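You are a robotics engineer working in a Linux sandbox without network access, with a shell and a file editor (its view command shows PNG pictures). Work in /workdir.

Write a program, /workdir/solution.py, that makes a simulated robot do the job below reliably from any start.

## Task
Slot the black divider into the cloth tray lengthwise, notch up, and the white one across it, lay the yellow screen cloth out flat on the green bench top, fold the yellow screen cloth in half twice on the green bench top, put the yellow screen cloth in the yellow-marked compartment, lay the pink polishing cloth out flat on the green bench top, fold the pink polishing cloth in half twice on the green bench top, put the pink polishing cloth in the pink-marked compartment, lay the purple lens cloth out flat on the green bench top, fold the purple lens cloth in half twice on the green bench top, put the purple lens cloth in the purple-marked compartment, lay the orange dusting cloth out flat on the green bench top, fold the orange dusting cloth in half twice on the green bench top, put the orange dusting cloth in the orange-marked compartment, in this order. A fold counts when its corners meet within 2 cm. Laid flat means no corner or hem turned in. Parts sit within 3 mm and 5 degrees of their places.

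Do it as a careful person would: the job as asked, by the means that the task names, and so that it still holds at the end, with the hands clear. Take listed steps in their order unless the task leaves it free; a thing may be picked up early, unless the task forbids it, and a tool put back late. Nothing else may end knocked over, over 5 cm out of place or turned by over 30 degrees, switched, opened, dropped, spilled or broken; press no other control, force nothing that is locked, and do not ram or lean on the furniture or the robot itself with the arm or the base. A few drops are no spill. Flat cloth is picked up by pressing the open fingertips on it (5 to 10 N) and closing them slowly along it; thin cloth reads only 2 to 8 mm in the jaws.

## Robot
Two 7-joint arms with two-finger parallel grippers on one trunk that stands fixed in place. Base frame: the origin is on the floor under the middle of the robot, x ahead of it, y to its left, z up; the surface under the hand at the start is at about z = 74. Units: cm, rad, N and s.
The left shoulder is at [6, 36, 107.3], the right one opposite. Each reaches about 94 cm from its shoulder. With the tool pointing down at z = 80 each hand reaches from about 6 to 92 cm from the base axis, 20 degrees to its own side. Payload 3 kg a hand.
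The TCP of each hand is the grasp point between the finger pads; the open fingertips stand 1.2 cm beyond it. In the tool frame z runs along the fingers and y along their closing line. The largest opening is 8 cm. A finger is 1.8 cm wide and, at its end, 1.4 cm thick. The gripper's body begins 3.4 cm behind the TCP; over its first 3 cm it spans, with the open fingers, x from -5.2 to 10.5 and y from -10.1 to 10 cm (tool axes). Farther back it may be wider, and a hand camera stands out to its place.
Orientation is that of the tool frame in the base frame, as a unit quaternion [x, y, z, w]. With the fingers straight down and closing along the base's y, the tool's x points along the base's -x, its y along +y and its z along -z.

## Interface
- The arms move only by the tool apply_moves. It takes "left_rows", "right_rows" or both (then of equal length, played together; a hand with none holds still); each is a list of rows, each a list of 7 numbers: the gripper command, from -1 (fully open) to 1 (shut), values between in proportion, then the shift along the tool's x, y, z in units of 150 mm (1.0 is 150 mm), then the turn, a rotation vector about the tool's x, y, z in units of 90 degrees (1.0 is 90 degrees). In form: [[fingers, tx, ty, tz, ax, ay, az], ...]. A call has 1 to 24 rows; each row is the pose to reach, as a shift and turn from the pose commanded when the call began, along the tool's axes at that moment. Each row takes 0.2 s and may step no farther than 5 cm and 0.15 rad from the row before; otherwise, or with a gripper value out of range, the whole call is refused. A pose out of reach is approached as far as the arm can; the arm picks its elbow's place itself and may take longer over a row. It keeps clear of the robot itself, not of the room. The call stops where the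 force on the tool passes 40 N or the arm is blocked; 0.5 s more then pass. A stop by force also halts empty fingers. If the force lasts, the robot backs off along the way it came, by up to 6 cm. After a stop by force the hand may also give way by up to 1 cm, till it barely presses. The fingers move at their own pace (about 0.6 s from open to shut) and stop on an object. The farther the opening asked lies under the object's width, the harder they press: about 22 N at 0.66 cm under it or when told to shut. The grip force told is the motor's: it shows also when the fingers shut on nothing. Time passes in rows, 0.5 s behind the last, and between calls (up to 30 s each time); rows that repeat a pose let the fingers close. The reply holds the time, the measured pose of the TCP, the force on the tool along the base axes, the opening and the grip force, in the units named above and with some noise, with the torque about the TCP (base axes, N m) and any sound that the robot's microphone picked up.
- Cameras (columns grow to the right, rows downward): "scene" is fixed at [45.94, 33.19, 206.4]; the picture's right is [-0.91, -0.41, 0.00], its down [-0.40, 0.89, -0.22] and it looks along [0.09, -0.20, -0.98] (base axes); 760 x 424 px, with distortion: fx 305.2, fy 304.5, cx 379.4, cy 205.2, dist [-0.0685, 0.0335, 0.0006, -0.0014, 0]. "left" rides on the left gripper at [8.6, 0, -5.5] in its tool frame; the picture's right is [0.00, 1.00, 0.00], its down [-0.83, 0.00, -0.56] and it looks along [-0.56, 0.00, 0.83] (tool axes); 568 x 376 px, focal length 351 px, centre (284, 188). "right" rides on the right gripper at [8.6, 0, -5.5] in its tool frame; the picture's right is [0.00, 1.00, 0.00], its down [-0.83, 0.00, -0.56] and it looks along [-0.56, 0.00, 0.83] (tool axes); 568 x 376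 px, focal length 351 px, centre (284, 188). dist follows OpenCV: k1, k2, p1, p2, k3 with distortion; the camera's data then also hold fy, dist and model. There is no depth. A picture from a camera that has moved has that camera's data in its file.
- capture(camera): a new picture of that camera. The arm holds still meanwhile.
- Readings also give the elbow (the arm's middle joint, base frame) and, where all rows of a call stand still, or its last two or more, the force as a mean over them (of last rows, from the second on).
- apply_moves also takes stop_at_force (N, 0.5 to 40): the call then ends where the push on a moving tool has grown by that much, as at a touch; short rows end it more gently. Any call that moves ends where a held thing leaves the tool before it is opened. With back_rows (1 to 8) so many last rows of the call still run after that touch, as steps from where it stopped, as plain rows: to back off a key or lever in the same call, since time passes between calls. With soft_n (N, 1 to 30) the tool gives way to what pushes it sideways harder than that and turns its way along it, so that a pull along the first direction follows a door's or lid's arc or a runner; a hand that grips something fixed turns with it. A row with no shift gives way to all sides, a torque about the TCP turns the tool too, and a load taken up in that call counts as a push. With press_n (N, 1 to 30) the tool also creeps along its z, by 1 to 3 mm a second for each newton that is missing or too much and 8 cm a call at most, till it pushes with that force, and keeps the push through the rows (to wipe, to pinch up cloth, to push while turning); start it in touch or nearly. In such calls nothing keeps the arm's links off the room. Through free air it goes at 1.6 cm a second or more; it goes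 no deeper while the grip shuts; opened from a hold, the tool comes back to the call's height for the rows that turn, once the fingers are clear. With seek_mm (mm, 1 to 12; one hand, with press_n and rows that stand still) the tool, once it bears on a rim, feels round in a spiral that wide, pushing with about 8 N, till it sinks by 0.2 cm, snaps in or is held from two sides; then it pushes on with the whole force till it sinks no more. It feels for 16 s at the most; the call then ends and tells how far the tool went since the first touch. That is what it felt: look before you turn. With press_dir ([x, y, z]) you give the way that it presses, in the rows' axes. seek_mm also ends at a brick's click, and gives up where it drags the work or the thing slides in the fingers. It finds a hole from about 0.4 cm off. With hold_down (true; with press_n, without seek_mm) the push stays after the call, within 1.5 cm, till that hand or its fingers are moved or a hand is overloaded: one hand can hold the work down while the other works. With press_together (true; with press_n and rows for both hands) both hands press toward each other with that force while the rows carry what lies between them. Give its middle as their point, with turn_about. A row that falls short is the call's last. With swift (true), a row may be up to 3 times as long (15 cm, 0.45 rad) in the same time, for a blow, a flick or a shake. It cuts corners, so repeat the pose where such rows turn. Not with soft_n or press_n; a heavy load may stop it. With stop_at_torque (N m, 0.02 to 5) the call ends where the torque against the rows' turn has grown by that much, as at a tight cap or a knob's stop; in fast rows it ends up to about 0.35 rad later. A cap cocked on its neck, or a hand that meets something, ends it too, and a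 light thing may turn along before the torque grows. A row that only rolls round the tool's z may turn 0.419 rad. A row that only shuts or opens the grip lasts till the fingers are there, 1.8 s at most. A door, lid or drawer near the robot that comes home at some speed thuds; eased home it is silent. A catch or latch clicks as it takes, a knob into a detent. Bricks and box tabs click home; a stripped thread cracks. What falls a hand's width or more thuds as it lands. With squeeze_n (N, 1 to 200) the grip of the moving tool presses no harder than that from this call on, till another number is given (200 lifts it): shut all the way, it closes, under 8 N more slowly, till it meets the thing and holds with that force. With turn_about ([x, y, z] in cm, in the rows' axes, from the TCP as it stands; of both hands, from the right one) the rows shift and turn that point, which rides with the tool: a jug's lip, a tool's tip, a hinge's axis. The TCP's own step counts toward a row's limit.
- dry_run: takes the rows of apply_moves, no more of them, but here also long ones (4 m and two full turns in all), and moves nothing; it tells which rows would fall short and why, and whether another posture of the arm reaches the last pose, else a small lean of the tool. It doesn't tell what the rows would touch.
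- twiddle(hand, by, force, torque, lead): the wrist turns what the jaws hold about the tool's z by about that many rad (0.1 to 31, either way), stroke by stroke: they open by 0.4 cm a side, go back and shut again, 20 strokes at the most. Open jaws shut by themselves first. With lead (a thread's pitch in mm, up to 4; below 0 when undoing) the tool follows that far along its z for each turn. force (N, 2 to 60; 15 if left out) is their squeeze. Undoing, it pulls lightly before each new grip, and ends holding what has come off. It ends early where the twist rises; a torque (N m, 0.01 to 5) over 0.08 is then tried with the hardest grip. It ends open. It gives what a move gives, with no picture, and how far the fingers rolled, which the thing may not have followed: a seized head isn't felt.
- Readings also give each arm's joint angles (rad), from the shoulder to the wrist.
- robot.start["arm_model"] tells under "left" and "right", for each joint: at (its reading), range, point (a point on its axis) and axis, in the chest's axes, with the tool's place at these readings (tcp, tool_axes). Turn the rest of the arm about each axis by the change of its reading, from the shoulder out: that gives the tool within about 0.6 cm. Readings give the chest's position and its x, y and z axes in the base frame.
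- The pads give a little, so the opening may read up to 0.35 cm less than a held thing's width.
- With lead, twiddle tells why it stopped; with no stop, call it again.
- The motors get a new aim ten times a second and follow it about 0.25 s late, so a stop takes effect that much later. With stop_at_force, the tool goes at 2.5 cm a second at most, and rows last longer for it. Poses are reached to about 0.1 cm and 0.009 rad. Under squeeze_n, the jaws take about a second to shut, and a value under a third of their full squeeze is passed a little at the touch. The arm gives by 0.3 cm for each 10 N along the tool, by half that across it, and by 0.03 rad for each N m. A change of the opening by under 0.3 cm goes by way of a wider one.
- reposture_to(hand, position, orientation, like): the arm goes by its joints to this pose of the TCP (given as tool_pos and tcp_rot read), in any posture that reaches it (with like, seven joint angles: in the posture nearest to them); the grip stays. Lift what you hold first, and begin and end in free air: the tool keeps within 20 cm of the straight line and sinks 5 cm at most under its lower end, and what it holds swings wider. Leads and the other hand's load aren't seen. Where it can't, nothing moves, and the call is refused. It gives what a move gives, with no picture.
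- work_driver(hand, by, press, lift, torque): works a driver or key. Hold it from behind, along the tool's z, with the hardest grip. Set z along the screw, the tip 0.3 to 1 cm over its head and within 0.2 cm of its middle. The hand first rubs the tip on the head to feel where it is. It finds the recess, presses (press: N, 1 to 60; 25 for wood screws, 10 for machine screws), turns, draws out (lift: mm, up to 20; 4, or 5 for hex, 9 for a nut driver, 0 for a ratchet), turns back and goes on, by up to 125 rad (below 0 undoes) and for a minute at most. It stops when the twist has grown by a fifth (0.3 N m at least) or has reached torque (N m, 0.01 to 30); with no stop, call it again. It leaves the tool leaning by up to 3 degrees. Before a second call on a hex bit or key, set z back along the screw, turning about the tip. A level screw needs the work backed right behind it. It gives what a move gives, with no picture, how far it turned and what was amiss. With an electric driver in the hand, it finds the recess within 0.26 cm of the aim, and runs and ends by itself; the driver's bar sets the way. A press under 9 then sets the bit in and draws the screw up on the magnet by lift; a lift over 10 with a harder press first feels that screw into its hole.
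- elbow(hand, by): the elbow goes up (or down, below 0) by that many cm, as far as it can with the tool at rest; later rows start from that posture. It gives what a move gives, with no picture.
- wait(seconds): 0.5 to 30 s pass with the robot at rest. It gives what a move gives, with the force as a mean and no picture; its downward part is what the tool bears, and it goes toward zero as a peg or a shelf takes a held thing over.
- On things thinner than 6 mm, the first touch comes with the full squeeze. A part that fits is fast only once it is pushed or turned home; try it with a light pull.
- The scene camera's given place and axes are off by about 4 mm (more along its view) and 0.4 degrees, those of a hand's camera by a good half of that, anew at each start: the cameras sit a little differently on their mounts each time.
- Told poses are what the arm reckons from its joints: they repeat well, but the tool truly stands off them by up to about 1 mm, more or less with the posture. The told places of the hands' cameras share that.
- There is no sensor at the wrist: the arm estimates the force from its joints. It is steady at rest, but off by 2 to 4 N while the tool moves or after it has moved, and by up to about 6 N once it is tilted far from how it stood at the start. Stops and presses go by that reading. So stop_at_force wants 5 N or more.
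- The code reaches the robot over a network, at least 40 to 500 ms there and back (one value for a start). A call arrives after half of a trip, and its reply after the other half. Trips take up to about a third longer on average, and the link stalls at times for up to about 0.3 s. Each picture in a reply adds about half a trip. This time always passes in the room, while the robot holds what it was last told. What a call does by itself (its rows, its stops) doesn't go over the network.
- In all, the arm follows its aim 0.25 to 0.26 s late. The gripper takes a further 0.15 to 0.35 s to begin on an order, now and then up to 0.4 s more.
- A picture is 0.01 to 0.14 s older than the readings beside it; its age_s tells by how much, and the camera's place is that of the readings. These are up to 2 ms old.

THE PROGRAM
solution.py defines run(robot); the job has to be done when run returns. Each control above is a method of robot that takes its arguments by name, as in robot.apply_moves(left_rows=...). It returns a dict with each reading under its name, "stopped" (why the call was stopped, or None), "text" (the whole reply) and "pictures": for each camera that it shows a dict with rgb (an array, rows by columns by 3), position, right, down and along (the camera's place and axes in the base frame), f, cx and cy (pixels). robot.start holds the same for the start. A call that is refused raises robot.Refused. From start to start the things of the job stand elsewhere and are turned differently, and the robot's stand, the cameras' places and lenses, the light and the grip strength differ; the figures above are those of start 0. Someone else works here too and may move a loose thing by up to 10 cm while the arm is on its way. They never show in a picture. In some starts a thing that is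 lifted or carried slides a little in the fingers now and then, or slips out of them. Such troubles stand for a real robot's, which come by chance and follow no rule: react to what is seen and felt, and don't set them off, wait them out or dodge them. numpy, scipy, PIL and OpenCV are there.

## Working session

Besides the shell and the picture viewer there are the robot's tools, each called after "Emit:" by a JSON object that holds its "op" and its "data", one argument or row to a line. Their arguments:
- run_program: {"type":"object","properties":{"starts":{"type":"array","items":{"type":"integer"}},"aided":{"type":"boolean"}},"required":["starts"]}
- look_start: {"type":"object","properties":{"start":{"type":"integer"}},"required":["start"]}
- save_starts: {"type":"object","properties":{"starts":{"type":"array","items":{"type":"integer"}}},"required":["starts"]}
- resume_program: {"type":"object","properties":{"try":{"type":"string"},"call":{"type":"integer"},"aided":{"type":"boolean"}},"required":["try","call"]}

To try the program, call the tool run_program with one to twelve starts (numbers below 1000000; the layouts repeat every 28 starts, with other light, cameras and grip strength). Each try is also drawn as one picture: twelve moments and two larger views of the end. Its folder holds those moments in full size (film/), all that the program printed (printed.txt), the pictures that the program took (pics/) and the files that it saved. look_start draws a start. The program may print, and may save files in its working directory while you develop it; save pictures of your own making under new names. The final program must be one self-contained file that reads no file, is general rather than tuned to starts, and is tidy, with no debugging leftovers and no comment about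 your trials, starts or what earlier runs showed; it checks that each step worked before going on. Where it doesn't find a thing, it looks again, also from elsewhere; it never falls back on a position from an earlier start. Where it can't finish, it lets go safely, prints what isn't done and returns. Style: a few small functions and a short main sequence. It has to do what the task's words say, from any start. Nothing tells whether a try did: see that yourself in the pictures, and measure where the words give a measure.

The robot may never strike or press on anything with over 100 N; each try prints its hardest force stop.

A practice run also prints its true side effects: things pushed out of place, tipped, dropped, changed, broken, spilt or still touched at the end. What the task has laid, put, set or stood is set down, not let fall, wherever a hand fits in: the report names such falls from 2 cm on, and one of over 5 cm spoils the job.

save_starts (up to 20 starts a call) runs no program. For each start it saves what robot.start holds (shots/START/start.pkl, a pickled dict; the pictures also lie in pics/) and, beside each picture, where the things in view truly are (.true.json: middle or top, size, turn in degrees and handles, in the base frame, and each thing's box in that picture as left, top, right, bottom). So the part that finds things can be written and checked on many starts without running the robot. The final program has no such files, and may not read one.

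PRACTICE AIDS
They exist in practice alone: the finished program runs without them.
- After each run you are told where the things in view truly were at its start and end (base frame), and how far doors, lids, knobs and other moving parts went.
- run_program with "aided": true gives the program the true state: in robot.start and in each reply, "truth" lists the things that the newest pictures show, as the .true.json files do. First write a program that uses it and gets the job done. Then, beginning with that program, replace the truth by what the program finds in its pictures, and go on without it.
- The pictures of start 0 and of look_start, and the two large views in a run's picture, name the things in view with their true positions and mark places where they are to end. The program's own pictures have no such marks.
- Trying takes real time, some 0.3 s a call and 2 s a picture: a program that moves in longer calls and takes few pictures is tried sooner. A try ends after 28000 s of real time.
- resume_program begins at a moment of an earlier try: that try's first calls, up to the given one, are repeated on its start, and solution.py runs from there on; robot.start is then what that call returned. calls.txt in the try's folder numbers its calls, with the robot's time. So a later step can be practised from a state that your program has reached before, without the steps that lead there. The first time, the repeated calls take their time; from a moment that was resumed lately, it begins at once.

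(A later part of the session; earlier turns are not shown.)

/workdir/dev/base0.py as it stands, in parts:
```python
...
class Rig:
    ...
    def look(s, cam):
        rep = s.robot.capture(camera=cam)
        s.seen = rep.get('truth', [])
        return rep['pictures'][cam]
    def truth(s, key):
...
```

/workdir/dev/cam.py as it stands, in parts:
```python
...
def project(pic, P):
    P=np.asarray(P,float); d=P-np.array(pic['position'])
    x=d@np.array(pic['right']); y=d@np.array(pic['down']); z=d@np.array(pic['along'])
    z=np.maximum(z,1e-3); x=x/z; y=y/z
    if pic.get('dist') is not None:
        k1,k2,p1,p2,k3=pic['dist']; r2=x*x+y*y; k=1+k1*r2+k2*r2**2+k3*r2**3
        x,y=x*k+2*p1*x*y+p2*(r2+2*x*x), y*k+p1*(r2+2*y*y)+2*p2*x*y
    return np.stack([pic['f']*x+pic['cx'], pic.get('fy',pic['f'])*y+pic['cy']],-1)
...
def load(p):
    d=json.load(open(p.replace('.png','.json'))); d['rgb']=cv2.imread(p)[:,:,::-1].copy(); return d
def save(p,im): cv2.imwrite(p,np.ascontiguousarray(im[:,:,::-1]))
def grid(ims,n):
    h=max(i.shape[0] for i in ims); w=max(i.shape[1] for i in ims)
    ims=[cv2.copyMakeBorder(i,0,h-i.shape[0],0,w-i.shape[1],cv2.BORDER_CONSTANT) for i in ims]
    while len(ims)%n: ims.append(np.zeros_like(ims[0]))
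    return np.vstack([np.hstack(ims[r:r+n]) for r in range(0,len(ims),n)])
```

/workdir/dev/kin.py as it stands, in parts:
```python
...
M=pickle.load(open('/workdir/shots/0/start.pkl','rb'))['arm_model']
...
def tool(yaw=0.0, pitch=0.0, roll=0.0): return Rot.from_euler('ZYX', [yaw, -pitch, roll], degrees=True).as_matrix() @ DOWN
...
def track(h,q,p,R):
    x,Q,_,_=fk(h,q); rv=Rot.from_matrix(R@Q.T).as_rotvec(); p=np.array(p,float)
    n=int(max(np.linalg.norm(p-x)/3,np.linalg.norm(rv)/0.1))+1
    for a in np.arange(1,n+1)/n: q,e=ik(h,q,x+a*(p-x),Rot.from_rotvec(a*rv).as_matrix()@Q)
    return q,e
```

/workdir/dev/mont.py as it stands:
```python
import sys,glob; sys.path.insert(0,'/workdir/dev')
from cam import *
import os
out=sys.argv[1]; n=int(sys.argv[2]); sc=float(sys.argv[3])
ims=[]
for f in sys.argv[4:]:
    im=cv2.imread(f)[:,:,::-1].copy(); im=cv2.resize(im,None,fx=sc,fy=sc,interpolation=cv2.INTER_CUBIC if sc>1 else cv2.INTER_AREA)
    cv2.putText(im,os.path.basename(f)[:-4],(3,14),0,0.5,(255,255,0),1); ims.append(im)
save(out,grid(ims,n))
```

Emit:
{"op": "run_program", "data": {
  "starts": [1,3,17],
  "aided": true
}}

```text
start 1: the program ran to its end; ended at 136 s after 70 calls; force stops 0; side effects: none; picture: runs/012_start1/film.png
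truly, at the start (base frame, cm): black divider middle [68.5, -10.6, 76.5], turned -100.0 degrees; white divider middle [73.6, -11.5, 76.5], turned -100.0 degrees; yellow screen cloth middle [35.2, 27.4, 75.7], its own corners [[38.9, 26.5, 74.1], [34.3, 35.1, 74.1], [31.3, 21.8, 74.6], [36.6, 16.1, 74.2]], 22% lying open; green bench top top [63.0, 2.5, 74.0], turned 90.0 degrees; yellow-marked compartment top [36.3, -22.8, 74.4], turned -90.0 degrees; pink polishing cloth middle [37.9, 51.6, 75.8], its own corners [[39.9, 44.9, 74.1], [32.4, 53.0, 74.1], [33.5, 63.5, 74.1], [42.5, 48.2, 74.2]], 38% lying open; pink-marked compartment top [53.7, -22.8, 74.4], turned -90.0 degrees; purple lens cloth middle [60.5, 53.3, 75.7], its own corners [[62.2, 56.0, 74.1], [56.0, 61.4, 74.3], [48.4, 55.0, 74.1], [61.7, 44.2, 74.1]], 38% lying open; purple-marked compartment top [36.3, -39.2, 74.4], turned -90.0 degrees; orange dusting cloth middle [62.9, 28.4, 75.9], its own corners [[59.0, 22.2, 74.1], [55.3, 27.8, 74.1], [54.7, 37.2, 74.4], [73.9, 32.8, 74.1]], 37% lying open; orange-marked compartment top [53.7, -39.2, 74.4], turned -90.0 degrees; cloth tray middle [45.0, -31.0, 76.0], turned -90.0 degrees; divider stand middle [71.0, -11.1, 75.0], turned -100.0 degrees
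truly, at the end (base frame, cm): black divider middle [68.5, -10.6, 76.5], turned -100.0 degrees; white divider middle [73.6, -11.5, 76.5], turned -100.0 degrees; yellow screen cloth middle [50.3, 15.5, 74.7], its own corners [[57.9, 21.2, 74.1], [36.6, 22.7, 74.1], [61.1, 23.2, 74.2], [55.3, -0.4, 74.5]], 52% lying open; green bench top top [63.0, 2.5, 74.0], turned 90.0 degrees; yellow-marked compartment top [36.3, -22.8, 74.4], turned -90.0 degrees; pink polishing cloth middle [37.9, 51.6, 75.8], its own corners [[39.9, 44.9, 74.1], [32.4, 53.0, 74.1], [33.5, 63.5, 74.1], [42.5, 48.2, 74.2]], 38% lying open; pink-marked compartment top [53.7, -22.8, 74.4], turned -90.0 degrees; purple lens cloth middle [60.5, 53.3, 75.7], its own corners [[62.2, 56.0, 74.1], [56.0, 61.4, 74.3], [48.4, 55.0, 74.1], [61.7, 44.2, 74.1]], 38% lying open; orange dusting cloth middle [80.2, 32.5, 76.5], its own corners [[84.2, 25.5, 75.2], [75.2, 26.2, 74.1], [74.2, 35.2, 74.1], [79.8, 36.7, 74.1]], 21% lying open; orange-marked compartment top [53.7, -39.2, 74.4], turned -90.0 degrees; cloth tray middle [45.0, -31.0, 76.0], turned -90.0 degrees; divider stand middle [71.0, -11.1, 75.0], turned -100.0 degrees

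start 3: the program ran to its end; ended at 114 s after 52 calls; force stops 0; side effects: none; picture: runs/012_start3/film.png
truly, at the start (base frame, cm): black divider middle [67.9, -8.5, 76.5], turned -89.0 degrees; white divider middle [73.1, -8.3, 76.5], turned -89.0 degrees; yellow screen cloth middle [35.2, 27.4, 75.7], its own corners [[38.9, 26.5, 74.1], [34.3, 35.1, 74.1], [31.3, 21.8, 74.6], [36.6, 16.1, 74.2]], 22% lying open; green bench top top [63.0, 2.5, 74.0], turned 90.0 degrees; yellow-marked compartment top [36.3, -22.8, 74.4], turned -90.0 degrees; pink polishing cloth middle [37.8, 51.6, 75.8], its own corners [[39.9, 44.9, 74.1], [32.3, 53.0, 74.1], [33.4, 63.5, 74.1], [42.4, 48.2, 74.2]], 38% lying open; pink-marked compartment top [53.7, -22.8, 74.4], turned -90.0 degrees; purple lens cloth middle [60.7, 52.6, 76.0], its own corners [[60.5, 53.0, 74.5], [56.7, 59.7, 74.1], [48.8, 48.2, 74.1], [64.5, 42.7, 74.1]], 39% lying open; purple-marked compartment top [36.3, -39.2, 74.4], turned -90.0 degrees; orange dusting cloth middle [60.5, 26.4, 76.0], its own corners [[59.0, 19.7, 74.1], [53.0, 26.0, 74.1], [51.5, 34.6, 74.8], [72.0, 30.4, 74.1]], 38% lying open; orange-marked compartment top [53.7, -39.2, 74.4], turned -90.0 degrees; cloth tray middle [45.0, -31.0, 76.0], turned -90.0 degrees; divider stand middle [70.5, -8.4, 75.0], turned -89.0 degrees
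truly, at the end (base frame, cm): black divider middle [67.9, -8.5, 76.5], turned -89.0 degrees; white divider middle [73.1, -8.3, 76.5], turned -89.0 degrees; yellow screen cloth middle [46.2, 12.5, 74.6], its own corners [[39.3, 16.6, 74.2], [32.5, 20.5, 74.1], [57.7, 20.7, 74.1], [57.8, 1.7, 74.4]], 53% lying open; green bench top top [63.0, 2.5, 74.0], turned 90.0 degrees; yellow-marked compartment top [36.3, -22.8, 74.4], turned -90.0 degrees; pink polishing cloth middle [37.8, 51.6, 75.8], its own corners [[39.9, 44.9, 74.1], [32.3, 53.0, 74.1], [33.4, 63.5, 74.1], [42.4, 48.2, 74.2]], 38% lying open; pink-marked compartment top [53.7, -22.8, 74.4], turned -90.0 degrees; purple lens cloth middle [60.7, 52.6, 76.0], its own corners [[60.5, 53.0, 74.5], [56.7, 59.7, 74.1], [48.8, 48.2, 74.1], [64.5, 42.7, 74.1]], 39% lying open; orange dusting cloth middle [80.3, 31.7, 76.4], its own corners [[80.1, 28.0, 74.1], [74.1, 28.5, 74.1], [73.1, 34.1, 74.3], [86.6, 34.3, 74.1]], 21% lying open; orange-marked compartment top [53.7, -39.2, 74.4], turned -90.0 degrees; cloth tray middle [45.0, -31.0, 76.0], turned -90.0 degrees; divider stand middle [70.5, -8.4, 75.0], turned -89.0 degrees

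start 17: the program ran to its end; ended at 116 s after 53 calls; force stops 0; side effects: none; picture: runs/012_start17/film.png
truly, at the start (base frame, cm): black divider middle [68.6, -7.6, 76.5], turned -95.0 degrees; white divider middle [73.8, -8.0, 76.5], turned -95.0 degrees; yellow screen cloth middle [35.2, 27.4, 75.7], its own corners [[38.9, 26.5, 74.1], [34.3, 35.1, 74.1], [31.3, 21.8, 74.6], [36.6, 16.1, 74.2]], 22% lying open; green bench top top [63.0, 2.5, 74.0], turned 90.0 degrees; yellow-marked compartment top [36.3, -22.8, 74.4], turned -90.0 degrees; pink polishing cloth middle [37.9, 51.6, 75.8], its own corners [[39.9, 44.9, 74.1], [32.4, 53.0, 74.1], [33.5, 63.5, 74.1], [42.5, 48.2, 74.2]], 38% lying open; pink-marked compartment top [53.7, -22.8, 74.4], turned -90.0 degrees; purple lens cloth middle [60.6, 54.2, 75.7], its own corners [[62.8, 56.2, 74.1], [56.8, 64.9, 75.6], [55.6, 56.0, 76.1], [62.6, 47.1, 74.1]], 36% lying open; purple-marked compartment top [36.3, -39.2, 74.4], turned -90.0 degrees; orange dusting cloth middle [63.7, 23.3, 75.4], its own corners [[61.2, 16.1, 74.3], [57.1, 21.6, 74.1], [53.0, 31.2, 74.2], [75.2, 29.0, 74.1]], 42% lying open; orange-marked compartment top [53.7, -39.2, 74.4], turned -90.0 degrees; cloth tray middle [45.0, -31.0, 76.0], turned -90.0 degrees; divider stand middle [71.2, -7.8, 75.0], turned -95.0 degrees
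truly, at the end (base frame, cm): black divider middle [68.6, -7.6, 76.5], turned -95.0 degrees; white divider middle [73.8, -8.0, 76.5], turned -95.0 degrees; yellow screen cloth middle [53.0, 13.4, 74.5], its own corners [[57.1, 23.3, 74.8], [46.3, 25.9, 74.1], [40.0, 4.1, 74.1], [54.7, -0.5, 74.4]], 68% lying open; green bench top top [63.0, 2.5, 74.0], turned 90.0 degrees; yellow-marked compartment top [36.3, -22.8, 74.4], turned -90.0 degrees; pink polishing cloth middle [37.9, 51.6, 75.8], its own corners [[39.9, 44.9, 74.1], [32.4, 53.0, 74.1], [33.5, 63.5, 74.1], [42.5, 48.2, 74.2]], 38% lying open; pink-marked compartment top [53.7, -22.8, 74.4], turned -90.0 degrees; purple lens cloth middle [60.6, 54.2, 75.7], its own corners [[62.8, 56.2, 74.1], [56.8, 64.9, 75.6], [55.6, 56.0, 76.1], [62.6, 47.1, 74.1]], 36% lying open; purple-marked compartment top [36.3, -39.2, 74.4], turned -90.0 degrees; orange dusting cloth middle [80.9, 33.0, 76.9], its own corners [[80.2, 31.7, 74.1], [77.6, 32.0, 74.1], [70.4, 34.3, 75.0], [88.3, 37.0, 74.2]], 20% lying open; orange-marked compartment top [53.7, -39.2, 74.4], turned -90.0 degrees; cloth tray middle [45.0, -31.0, 76.0], turned -90.0 degrees; divider stand middle [71.2, -7.8, 75.0], turned -95.0 degrees
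```

```bash
cd /workdir; for d in runs/012_*; do echo == $d; tail -n +8 $d/log.txt | cut -c1-200; done
```

```text
== runs/012_start1
    handover t 62.3 w 7.95 0.17 F [0.9 1.2 1.2] [0.6 0.8 0.4] 
 hang t 77.0 drop [19.18 31.38 21.28 -1.42] r [4.15 6.97 7.33 0.6 ] az [ -88.62   44.13 -105.84 -175.24] wobble [4.59 3.43 5.85 0.25]
  grips [(0.0, array([1.09, 0.62, 1.61]))] 
   yaw 76.61964592655556
 hang t 106.8 drop [18.96 31.46 21.36 -1.44] r [4.79 6.63 7.04 0.55] az [-106.24   27.88 -116.49 -169.51] wobble [3.83 3.66 5.34 0.37]
  grips [(0.26, array([ 0.98,  0.04, -0.12]))] 
   yaw 94.24107103745428
  d 18.7999494680172
    level t 123.2 w 0.26 0.17 F [0.5 0.  0.9] [-0.7  0.   1.6] 
    laid t 130.6 w 0.26 0.17 F [-0.8  1.1  2.3] [-2.  -0.3  0.5] 
flat yellow t 135.4 area 314 (0.52, 77.2, [[57.9, 21.2, 74.1], [36.6, 22.7, 74.1], [61.1, 23.2, 74.2], [55.3, -0.4, 74.5]])
== runs/012_start17
    handover t 67.6 w 7.99 0.18 F [-0.2 -0.3  2.8] [-0.1 -1.2 -0.1] 
 hang t 80.7 drop [23.74 31.74 17.84  0.74] r [1.09 6.43 7.09 1.31] az [  63.2   -37.67  167.2  -178.69] wobble [1.65 2.22 4.18 0.11]
  grips [(0.36, array([ 0.5 , -0.01, -0.43]))] 
   yaw -75.1991650530453
  d 22.854229367887243
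    level t 103.8 w 0.36 0.18 F [ 0.7 -0.2  0.4] [2.1 0.9 1.3] 
    laid t 111.2 w 0.36 0.18 F [0.4 0.7 2.7] [0.6 0.4 1.5] 
flat yellow t 116.2 area 430 (0.68, 76.6, [[57.1, 23.3, 74.8], [46.3, 25.9, 74.1], [40.0, 4.1, 74.1], [54.7, -0.5, 74.4]])
== runs/012_start3
    handover t 69.7 w 7.98 0.19 F [-1.3 -2.4  0.8] [ 1.  -0.6  0. ] 
 hang t 85.2 drop [22.7 31.4 18.2 -0.3] r [3.3  5.79 4.29 1.21] az [-139.42   39.11  -98.17 -177.63] wobble [1.33 1.03 1.11 0.1 ]
  grips [(0.2, array([0.88, 0.09, 0.07]))] 
   yaw 86.1678466039748
  d 17.844870411409545
    level t 100.9 w 0.2 0.19 F [-0.8 -1.   0.5] [1.2 0.8 0.2] 
    laid t 108.5 w 0.2 0.19 F [-1.5  0.5 -0.4] [ 0.3  0.8 -0.2] 
flat yellow t 113.3 area 330 (0.53, 77.1, [[39.3, 16.6, 74.2], [32.5, 20.5, 74.1], [57.7, 20.7, 74.1], [57.8, 1.7, 74.4]])
```

```bash
cd /workdir; cat > dev/showhang.py <<'EOF'
import sys,glob; sys.path.insert(0,'/workdir/dev')
from cam import *
ims=[]; sc=float(sys.argv[1])
for a in sys.argv[2:]:
    d,k=a.split(':'); e=pickle.load(open(d+'/hang.pkl','rb'))[int(k)]
    for v in e['views']:
        p=v['pic']; im=p['rgb'].copy()
        for (u,w),c in zip(project(p,v['corners']),[(255,0,0),(0,255,0),(0,128,255),(255,255,255)]): cv2.circle(im,(int(u),int(w)),5,c,1)
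        ims.append(cv2.resize(im[::-1,::-1][:,150:-150],None,fx=sc,fy=sc,interpolation=cv2.INTER_AREA))
save('/workdir/view/b.png',grid(ims,len(e['views'])))
EOF
python3 dev/showhang.py 0.7 runs/012_start1:0 runs/012_start1:1 runs/012_start3:1 runs/012_start17:1; cat dev/showrec.py | head -12; python3 dev/showrec.py 3 0.12 runs/012_*
```

```text
import sys,glob; sys.path.insert(0,'/workdir/dev')
from cam import *
n=int(sys.argv[1]); res=float(sys.argv[2]); ims=[]
for d in sys.argv[3:]:
    for e in pickle.load(open(d+'/rec.pkl','rb')):
        W=e['W']; S=21
        im=top(e['pic'],W[0]-S,W[0]+S,W[1]-S,W[1]+S,res)
        im=np.clip(im*1.4,0,255).astype(np.uint8)
        if e['truth']:
            for c in e['truth']['own_corners']: cv2.circle(im,(int((W[1]+S-c[1])/res),int((W[0]+S-c[0])/res)),3,(255,255,255),1)
        cv2.putText(im,f"{d.split('start')[-1]} {e['tag']} {e['truth']['lies_open'] if e['truth'] else ''}",(2,12),0,0.45,(255,255,255),1); ims.append(im)
save('/workdir/view/a.png',grid(ims,n))
```

View /workdir/view/b.png

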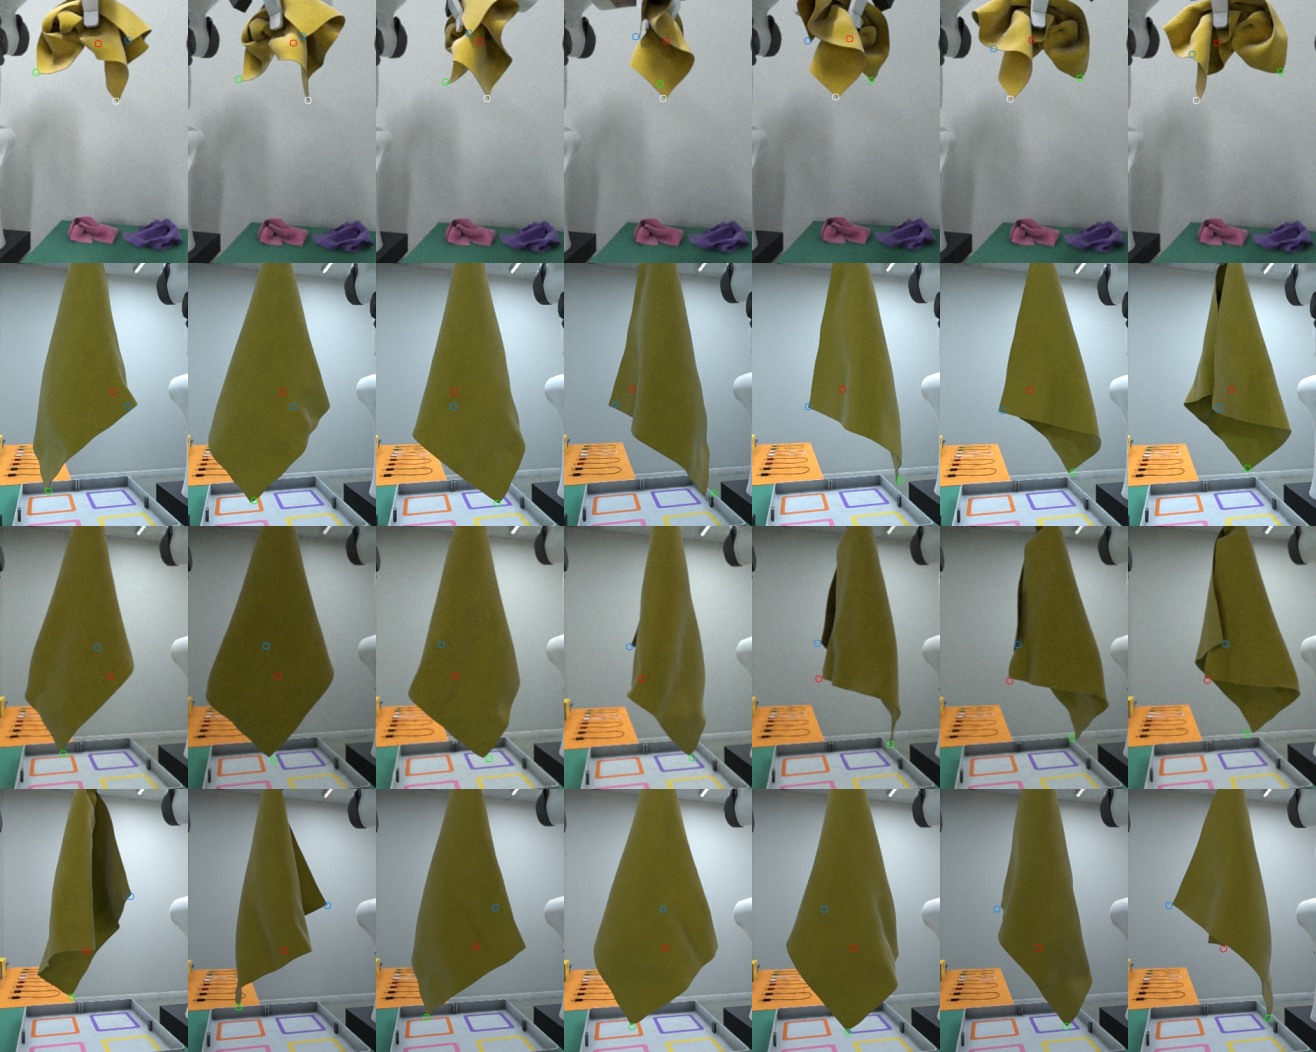

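View /workdir/view/a.png

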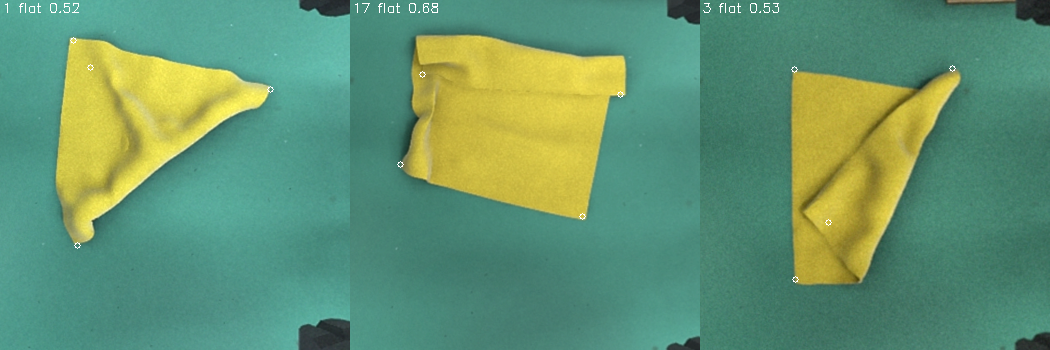

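```bash
cd /workdir; ls runs/012_start3/film runs/012_start17/film runs/012_start1/film | tr '\n' ' '; python3 - <<'EOF'
import cv2,glob,sys
sys.path.insert(0,'dev'); from cam import *
ims=[]
for s in (3,17,1):
    for f in sorted(glob.glob(f'runs/012_start{s}/film/*'))[-4:-1]:
        im=cv2.imread(f)[:,:,::-1]; h,w=im.shape[:2]
        c=im[int(h*.25):int(h*.7),int(w*.42):int(w*.66)]
        c=cv2.resize(c,(320,330),interpolation=cv2.INTER_CUBIC); cv2.putText(c,f[-10:],(2,12),0,.45,(255,255,0)); ims.append(c)
save('view/a.png',grid(ims,3))
EOF
```

```text
runs/012_start1/film: 00_0s.png 01_13s.png 02_29s.png 03_36s.png 04_47s.png 05_62s.png 06_74s.png 07_89s.png 08_102s.png 09_110s.png 10_126s.png 11_136s.png  runs/012_start17/film: 00_0s.png 01_6s.png 02_20s.png 03_34s.png 04_49s.png 05_54s.png 06_68s.png 07_74s.png 08_86s.png 09_100s.png 10_114s.png 11_116s.png  runs/012_start3/film: 00_0s.png 01_14s.png 02_21s.png 03_36s.png 04_43s.png 05_55s.png 06_60s.png 07_76s.png 08_81s.png 09_97s.png 10_104s.png 11_114s.png 
```

View /workdir/view/a.png

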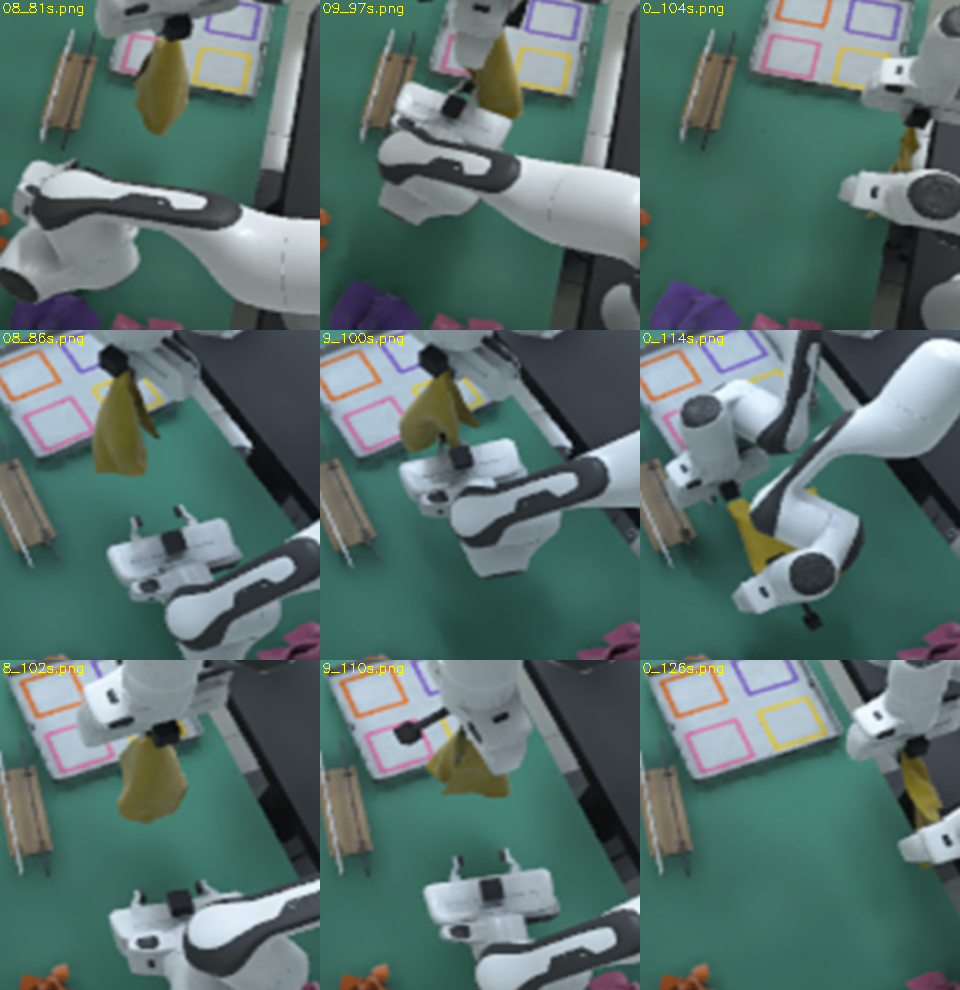

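```bash
cd /workdir
python3 dev/showrec.py 7 0.22 runs/009_* runs/008_start0 runs/008_start1; grep -h -E "run|grips" runs/009_*/log.txt | cut -c1-150 | head -40
```

```text
Traceback (most recent call last):
  File "/workdir/dev/showrec.py", line 5, in <module>
    for e in pickle.load(open(d+'/rec.pkl','rb')):
                         ~~~~^^^^^^^^^^^^^^^^^^^
FileNotFoundError: [Errno 2] No such file or directory: 'runs/009_start0/rec.pkl'
```

View /workdir/view/a.png

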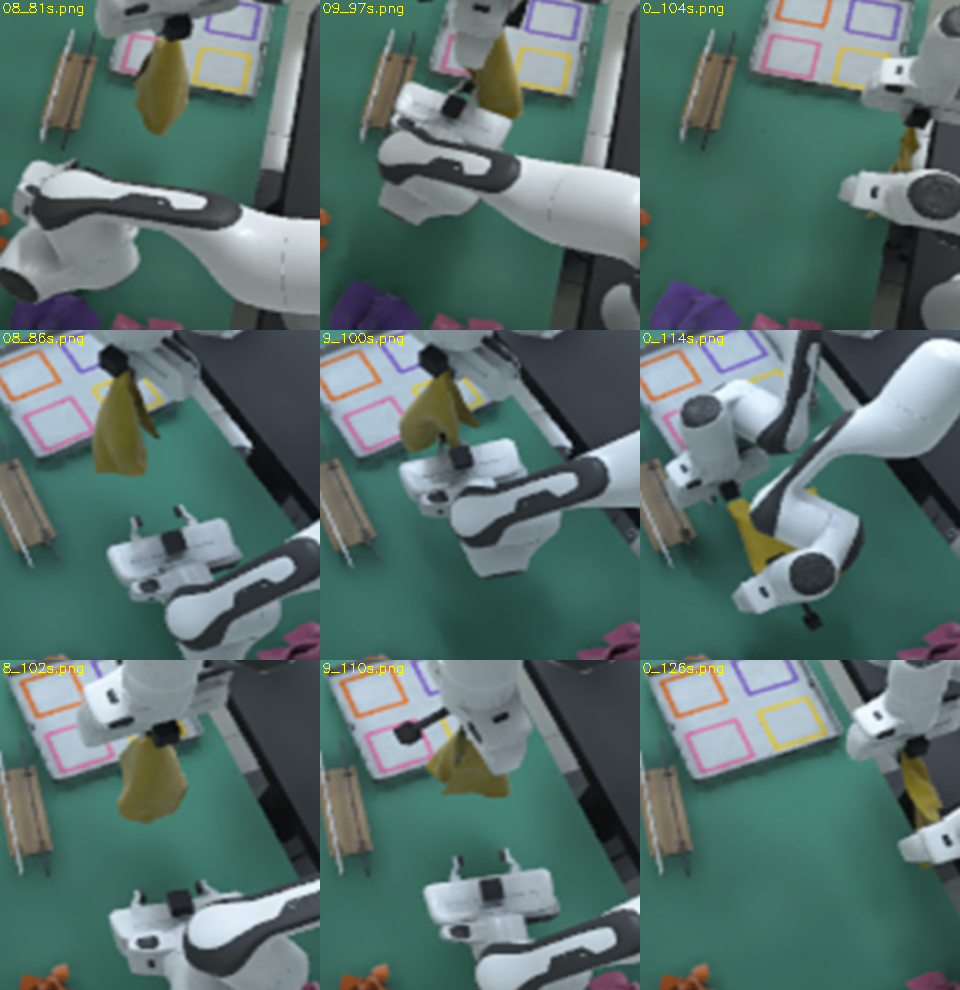

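```bash
cd /workdir; ls runs/*/rec.pkl; python3 dev/showrec.py 7 0.22 runs/008_*; grep -h -E "run|grips" runs/008_*/log.txt | cut -c1-150 | head -40
```

```text
runs/008_start0/rec.pkl
runs/008_start1/rec.pkl
runs/008_start12/rec.pkl
runs/008_start17/rec.pkl
runs/012_start1/rec.pkl
runs/012_start17/rec.pkl
runs/012_start3/rec.pkl
  grips [(0.34, array([ 2.94, -1.53,  0.44]))] 
  run 6.5 [46.6 21.8] [ 0.09 -1.  ] 75
  grips [(0.23, array([4.46, 0.6 , 0.35]))] 
  run 13.5 [40.6   0.96] [0.21 0.98] 117
  grips [(0.0, array([ 3.74, -0.55, 32.19]))] 
  run 10.2 [47.19 -7.63] [-0.58  0.82] 98
  grips [(0.2, array([-7.91, -2.77,  3.78]))] 
  run 21.3 [34.36 18.38] [ 0.32 -0.95] 95
  grips [(0.0, array([-20.27,  -2.38,   2.82])), (0.26, array([1.77, 2.29, 3.  ]))] 
  run 14.8 [55.2  -8.45] [0.18 0.98] 91
  grips [(0.3, array([2.38, 0.7 , 3.02]))] 
  grips [(0.55, array([ 3.7 , -2.92,  1.35]))] 
  run 9.1 [45.41  5.85] [0.1  0.99] 90
  grips [(0.29, array([-0.94, -3.  ,  0.35]))] 
  run 9.4 [48.08  4.65] [-0.22  0.98] 104
  grips [(0.0, array([-3.95, 14.88, 35.94]))] 
  run 11.0 [48.51  4.69] [-0.99 -0.11] 96
  grips [(0.29, array([-3.59,  5.89,  3.39]))] 
  run 9.1 [35.4  11.17] [0.38 0.92] 104
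  grips [(0.2, array([-4.46, -3.57,  3.6 ]))] 
  run 14.3 [46.89  1.31] [-0.86  0.52] 92
  grips [(0.23, array([-2.46, -2.62,  4.42]))] 
  grips [(0.0, array([ -4.11, -54.23,  33.42]))] 
  grips [(0.25, array([5.25, 1.88, 4.74]))] 
  run 9.2 [49.15 14.93] [ 0.43 -0.9 ] 109
  grips [(0.22, array([-2.79,  0.01,  8.95]))] 
```

View /workdir/view/a.png

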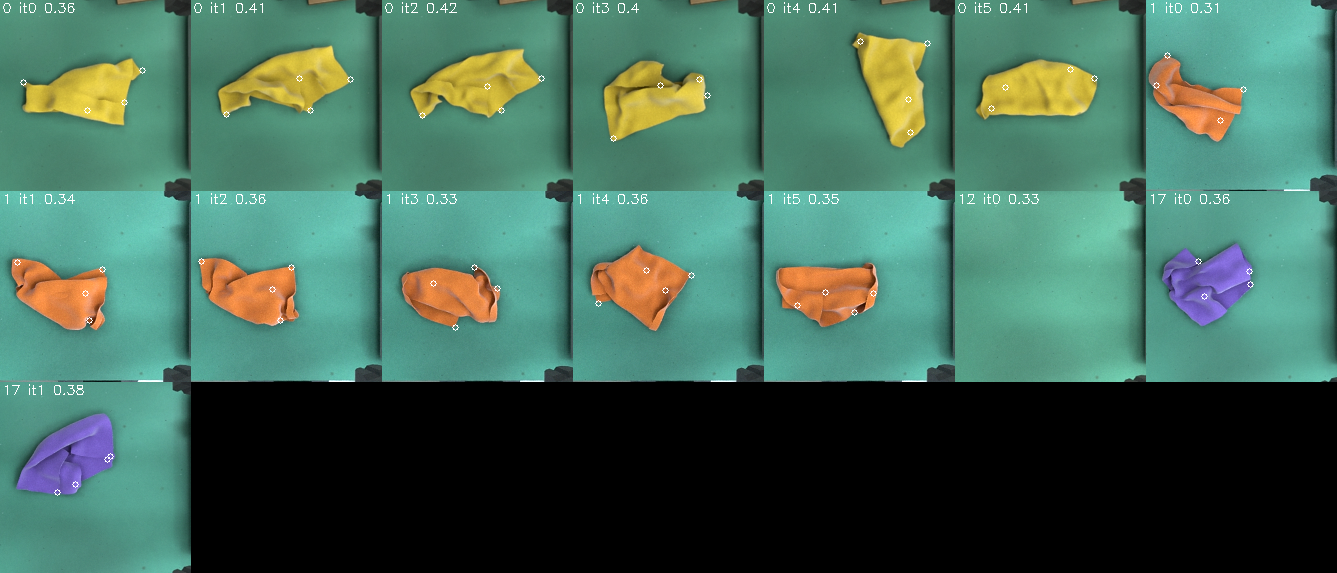

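```bash
cd /workdir; ls runs/003_start0/pics/*.png runs/004_start0/pics/*.png | tr '\n' ' '; for f in runs/003_start0/pics/*.json; do python3 -c "
import json,sys; d=json.load(open('$f')); print('$f'[-16:], d['position'], [round(x,2) for x in d['along']])"; done; python3 - <<'EOF'
import json
for s in range(28):
    t={x['name']:x for x in json.load(open(f'/workdir/shots/{s}/pics/000_scene.true.json'))['things']}
    g=lambda k,f='centre': t[k][f] if k in t else None
    print(s, g('green bench top','top')[1]-2.5, 'tray',g('cloth tray'),g('cloth tray','yaw'),'black',g('black divider'),g('black divider','yaw'),g('black divider','tilt'),'or',g('orange dusting cloth'))
print(t['cloth tray'],t['divider stand'])
EOF
```

```text
runs/003_start0/pics/000_left.png runs/003_start0/pics/000_right.png runs/003_start0/pics/000_scene.png runs/003_start0/pics/002_right.png runs/004_start0/pics/000_left.png runs/004_start0/pics/000_right.png runs/004_start0/pics/000_scene.png runs/004_start0/pics/002_right.png runs/004_start0/pics/005_right.png runs/004_start0/pics/006_left.png runs/004_start0/pics/008_right.png runs/004_start0/pics/009_left.png runs/004_start0/pics/011_scene.png cs/000_left.json [41.68, 11.34, 105.43] [0.56, 0.0, -0.83]
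s/000_right.json [39.02, -31.62, 105.8] [0.56, 0.0, -0.83]
s/000_scene.json [45.94, 33.19, 206.4] [0.09, -0.2, -0.98]
s/002_right.json [40.82, -30.98, 119.26] [0.0, -0.0, -1.0]
0 0.0 tray [45.0, -31.0, 76.0] -90.0 black [67.7, -9.7, 76.5] -82.0 0 or [63.4, 23.1, 75.5]
1 0.0 tray [45.0, -31.0, 76.0] -90.0 black [68.5, -10.6, 76.5] -100.0 0 or [62.9, 28.4, 75.9]
2 5.0 tray [45.0, -26.0, 76.0] -90.0 black [68.7, 4.3, 76.5] -81.0 0 or [68.4, 30.2, 76.0]
3 0.0 tray [45.0, -31.0, 76.0] -90.0 black [67.9, -8.5, 76.5] -89.0 0 or [60.5, 26.4, 76.0]
4 0.0 tray [45.0, -31.0, 76.0] -90.0 black [68.6, 5.7, 76.5] -80.0 0 or [64.5, 19.1, 77.4]
5 0.0 tray [45.0, -31.0, 76.0] -90.0 black [69.4, -4.3, 76.5] -103.0 0 or [66.5, 27.7, 75.6]
6 0.0 tray [45.0, -31.0, 76.0] -90.0 black [68.1, -2.9, 76.5] -87.0 0 or [69.5, 28.8, 75.6]
7 -10.0 tray [45.0, -41.0, 76.0] -90.0 black [69.5, -14.5, 76.5] -73.0 0 or [65.0, 13.2, 75.7]
8 -10.0 tray [45.0, -41.0, 76.0] -90.0 black [67.5, -9.4, 76.5] -81.0 0 or [64.0, 14.7, 75.7]
9 0.0 tray [45.0, -31.0, 76.0] -90.0 black [68.6, -1.6, 76.5] -81.0 0 or [60.3, 25.3, 75.5]
10 5.0 tray [45.0, -26.0, 76.0] -90.0 black [67.7, 8.5, 76.5] -83.0 0 or [67.4, 31.3, 76.4]
11 0.0 tray [45.0, -31.0, 76.0] -90.0 black [68.0, 3.0, 76.5] -92.0 0 or [64.0, 24.7, 75.8]
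12 0.0 tray [45.0, -31.0, 76.0] -90.0 black [68.8, -0.5, 76.5] -89.0 0 or [66.4, 24.8, 75.4]
13 0.0 tray [45.0, -31.0, 76.0] -90.0 black [67.4, -5.9, 76.5] -87.0 0 or [61.1, 22.0, 75.8]
14 5.0 tray [45.0, -26.0, 76.0] -90.0 black [69.3, 8.2, 76.5] -101.0 0 or [66.0, 30.5, 75.5]
15 5.0 tray [45.0, -26.0, 76.0] -90.0 black [69.1, 6.1, 76.5] -99.0 0 or [64.6, 32.9, 75.8]
16 -10.0 tray [45.0, -41.0, 76.0] -90.0 black [69.1, -14.9, 76.5] -101.0 0 or [61.0, 9.1, 75.7]
17 0.0 tray [45.0, -31.0, 76.0] -90.0 black [68.6, -7.6, 76.5] -95.0 0 or [63.7, 23.3, 75.4]
18 0.0 tray [45.0, -31.0, 76.0] -90.0 black [69.1, 0.1, 76.5] -89.0 0 or [61.2, 21.3, 75.8]
19 0.0 tray [45.0, -31.0, 76.0] -90.0 black [68.6, -3.6, 76.5] -93.0 0 or [60.2, 23.6, 75.6]
20 0.0 tray [45.0, -31.0, 76.0] -90.0 black [68.3, -5.8, 76.5] -88.0 0 or [66.6, 27.0, 75.7]
21 -10.0 tray [45.0, -41.0, 76.0] -90.0 black [67.5, -21.2, 76.5] -92.0 0 or [61.6, 10.1, 75.9]Traceback (most recent call last):
  File "<stdin>", line 5, in <module>
TypeError: 'NoneType' object is not subscriptable
```

```bash
cd /workdir; python3 dev/mont.py view/a.png 2 1 runs/003_start0/pics/002_right.png runs/004_start0/pics/002_right.png runs/004_start0/pics/005_right.png runs/004_start0/pics/008_right.png runs/004_start0/pics/006_left.png  runs/004_start0/pics/009_left.png; for f in runs/004_start0/pics/00[2-9]*.json; do python3 -c "
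import json,sys; d=json.load(open('$f')); print('$f'[-16:], d['position'], [round(x,2) for x in d['along']])"; done; python3 - <<'EOF'
import json
t={x['name']:x for x in json.load(open(f'/workdir/shots/0/pics/000_scene.true.json'))['things']}
print(t['cloth tray'],t['divider stand'])
EOF
```

```text
s/002_right.json [40.84, -30.98, 119.29] [0.0, 0.0, -1.0]
s/005_right.json [42.0, -12.42, 86.1] [0.8, 0.12, -0.59]
cs/006_left.json [40.82, 32.11, 114.42] [0.01, -0.0, -1.0]
s/008_right.json [61.91, -10.73, 107.26] [0.0, 0.01, -1.0]
cs/009_left.json [40.62, 32.66, 110.6] [0.28, 0.49, -0.83]
{'name': 'cloth tray', 'centre': [45.0, -31.0, 76.0], 'size': [33.0, 35.0, 4.0], 'yaw': -90.0, 'tilt': 0, 'foot_top_z': [74.0, 78.0], 'box': [391, 98, 488, 190]} {'name': 'divider stand', 'centre': [70.3, -9.3, 75.0], 'size': [22.0, 9.0, 2.0], 'yaw': -82.0, 'tilt': 0, 'foot_top_z': [74.0, 76.0], 'box': [354, 140, 386, 188]}
```

View /workdir/view/a.png

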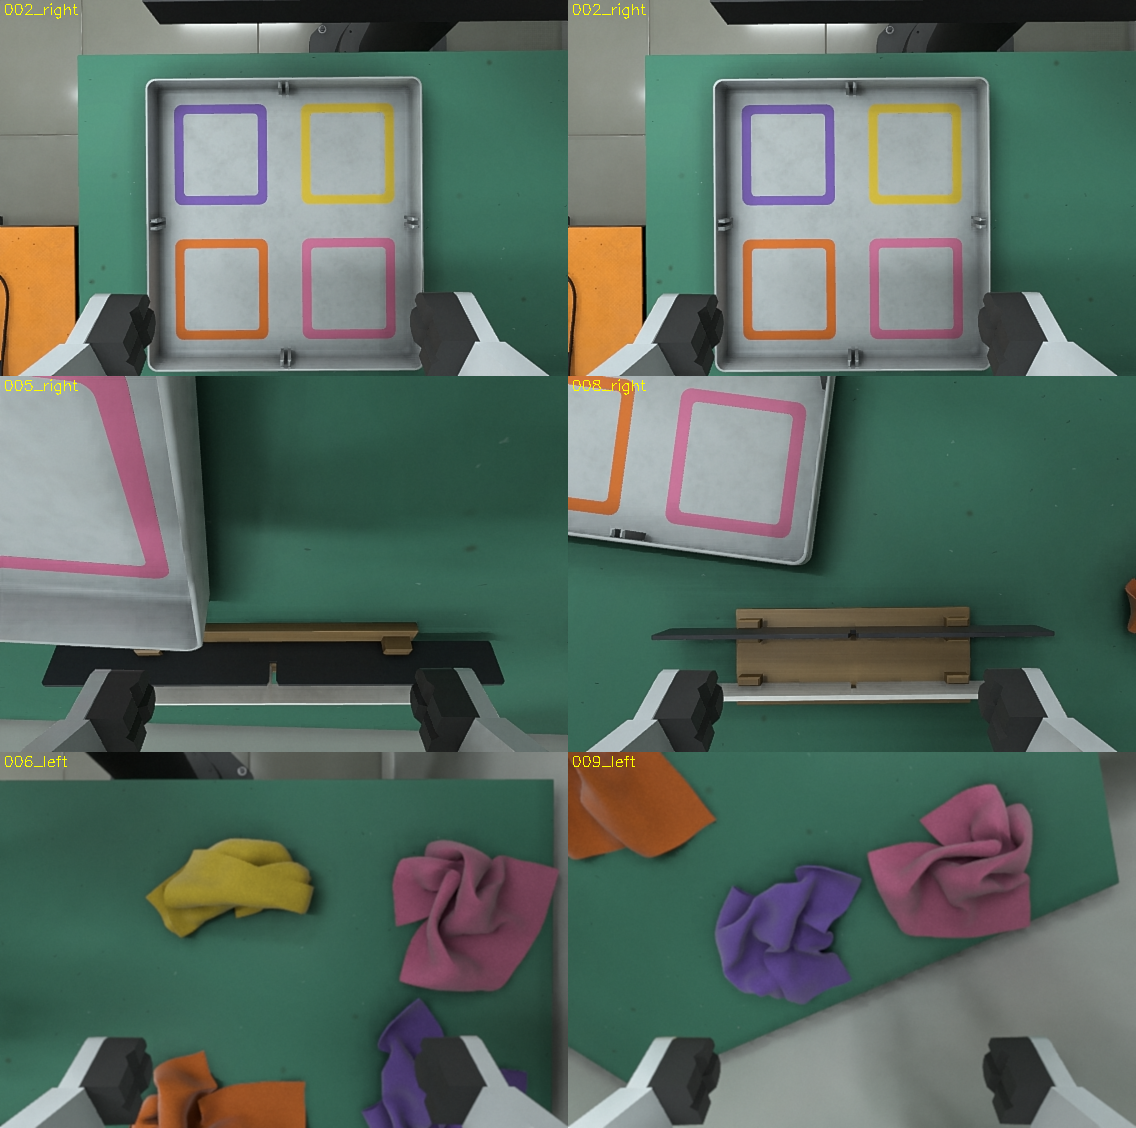

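```bash
cd /workdir; cat > /tmp/a.py <<'EOF'
import sys,json; sys.path.insert(0,'dev')
from cam import *
ims=[]
for s in range(28):
    st=pickle.load(open(f'shots/{s}/start.pkl','rb'))
    t={x['name']:x for c in ('scene','left','right') for x in json.load(open(f'shots/{s}/pics/000_{c}.true.json'))['things']}
    d=t['black divider']; e=np.array([np.cos(np.radians(d['yaw'])),np.sin(np.radians(d['yaw'])),0])
    for c in ('left','right'):
        p=st['pictures'][c]; uv=project(p,[d['centre']+e*15,d['centre']-e*15])
        if (uv>0).all() and (uv<[568,376]).all():
            im=cv2.resize(p['rgb'],None,fx=.55,fy=.55,interpolation=cv2.INTER_AREA); cv2.putText(im,f'{s}{c}',(2,12),0,.45,(255,255,0)); ims.append(im)
print(len(ims)); save('view/a.png',grid(ims[:12],4))
EOF
python3 /tmp/a.py; cat > /tmp/b.py <<'EOF'
import sys; sys.path.insert(0,'dev')
from kin import *
np.set_printoptions(precision=2,suppress=True)
Q={'left':[0.374,-0.028,0.133,2.3,0.005,0.869,0.504],'right':[0.024,-0.298,0.08,2.58,0.031,0.859,0.08]}
print(np.array(M['right']['range']).T)
def view(t,yaw,pitch,dist):
    R=tool(yaw,pitch); al=R@[-0.56,0,0.83]; return np.array(t)-al*dist-R@[8.6,0,-5.5],R
for off in (-10,10):
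    q=Q['right']
    for yaw,pitch,dist in ((0,-30,48),(70,-30,48),(140,-20,45),(90,-30,48),(0,-10,42),(-50,-20,45)):
        q,e=track('right',q,*view([45,-31+off,74.4],yaw,pitch,dist)); print(off,yaw,pitch,round(e,2),q)
for t in ([74.4,7.2,78],[73,-21,78]):
    q=Q['right']
    for yaw,pitch,dist in ((0,-10,35),(0,-20,35),(0,-34,30),(80,0,38),(80,-15,38)):
        q,e=track('right',q,*view(t,yaw,pitch,dist)); print(t,yaw,pitch,round(e,2),q)
    for dy in (2,4,6):
      for z in (84,77):
        q,e=track('right',q,[t[0],t[1]-dy,z],tool(80)); print(' grasp',dy,z,round(e,2),q)
EOF
python3 /tmp/b.py
```

```text
9
[[-2.86 -1.73 -2.86  0.1  -2.86 -0.58 -3.65]
 [ 2.86  1.73  2.86  3.04  2.86  3.12  2.08]]
-10 0 -30 0.0 [-0.06 -0.13 -0.03  2.01 -0.05  1.78 -0.09]
-10 70 -30 0.0 [ 0.1  -0.37  0.02  2.31 -0.45  1.47 -0.99]
-10 140 -20 0.0 [ 0.28 -0.56 -0.39  2.58 -0.54  0.86 -2.21]
-10 90 -30 0.0 [ 0.12 -0.5   0.02  2.45 -0.53  1.31 -1.27]
-10 0 -10 0.0 [-0.14 -0.68 -0.01  2.7  -0.03  1.29 -0.14]
-10 -50 -20 0.0 [-0.26 -0.44  0.08  2.41  0.26  1.45  0.62]
10 0 -30 0.0 [ 0.11 -0.07  0.17  1.95  0.15  1.76  0.27]
10 70 -30 0.0 [ 0.25 -0.16  0.28  2.07 -0.29  1.64 -0.66]
10 140 -20 0.0 [ 0.36 -0.43  0.01  2.49 -0.38  0.94 -1.87]
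10 90 -30 0.0 [ 0.27 -0.27  0.3   2.19 -0.37  1.5  -0.94]
10 0 -10 0.0 [ 0.12 -0.6   0.29  2.63  0.23  1.27  0.26]
10 -50 -20 0.0 [-0.04 -0.41  0.33  2.39  0.46  1.33  0.98]
[74.4, 7.2, 78] 0 -10 0.01 [ 0.48  0.99  0.28  0.63 -0.13  1.68  0.65]
[74.4, 7.2, 78] 0 -20 4.56 [0.45 1.   0.22 0.63 0.   1.76 0.6 ]
[74.4, 7.2, 78] 0 -34 10.99 [0.36 1.09 0.3  0.63 0.01 1.81 0.59]
[74.4, 7.2, 78] 80 0 0.0 [ 0.13  0.66  0.45  1.25 -0.28  1.29 -0.83]
[74.4, 7.2, 78] 80 -15 1.97 [ 0.61  1.14 -0.21  0.29 -0.01  1.85 -0.9 ]
 grasp 2 84 0.0 [ 0.55  1.52 -0.11  0.16  0.11  1.46 -0.86]
 grasp 2 77 0.01 [ 0.56  1.54 -0.11  0.3   0.11  1.3  -0.87]
 grasp 4 84 0.41 [ 0.53  1.55 -0.13  0.1   0.13  1.5  -0.88]
 grasp 4 77 0.05 [ 0.53  1.65 -0.14  0.1   0.14  1.39 -0.88]
 grasp 6 84 0.99 [ 0.51  1.55 -0.25  0.1   0.26  1.52 -0.91]
 grasp 6 77 0.64 [ 0.52  1.65 -0.38  0.1   0.38  1.41 -0.91]
[73, -21, 78] 0 -10 0.0 [ 0.1   0.36  0.16  1.66 -0.01  1.3   0.25]
[73, -21, 78] 0 -20 0.0 [ 0.11  0.66  0.15  1.15 -0.01  1.67  0.24]
[73, -21, 78] 0 -34 4.91 [ 0.14  1.18  0.14  0.39 -0.    2.11  0.24]
[73, -21, 78] 80 0 7.38 [-0.03  1.27  1.62  0.1  -1.58  2.07 -1.31]
[73, -21, 78] 80 -15 4.57 [ 0.17  1.24  1.37  0.1  -1.59  2.1  -1.21]
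 grasp 2 84 7.3 [ 0.13  1.59  1.58  0.1  -1.58  1.73 -1.16]
 grasp 2 77 6.99 [ 0.13  1.7   1.57  0.1  -1.58  1.61 -1.16]
 grasp 4 84 7.56 [ 0.1   1.59  1.58  0.1  -1.58  1.74 -1.19]
 grasp 4 77 7.25 [ 0.1   1.7   1.57  0.1  -1.58  1.61 -1.19]
 grasp 6 84 7.78 [ 0.07  1.59  1.58  0.1  -1.58  1.74 -1.22]
 grasp 6 77 7.47 [ 0.07  1.7   1.57  0.1  -1.58  1.62 -1.22]
```

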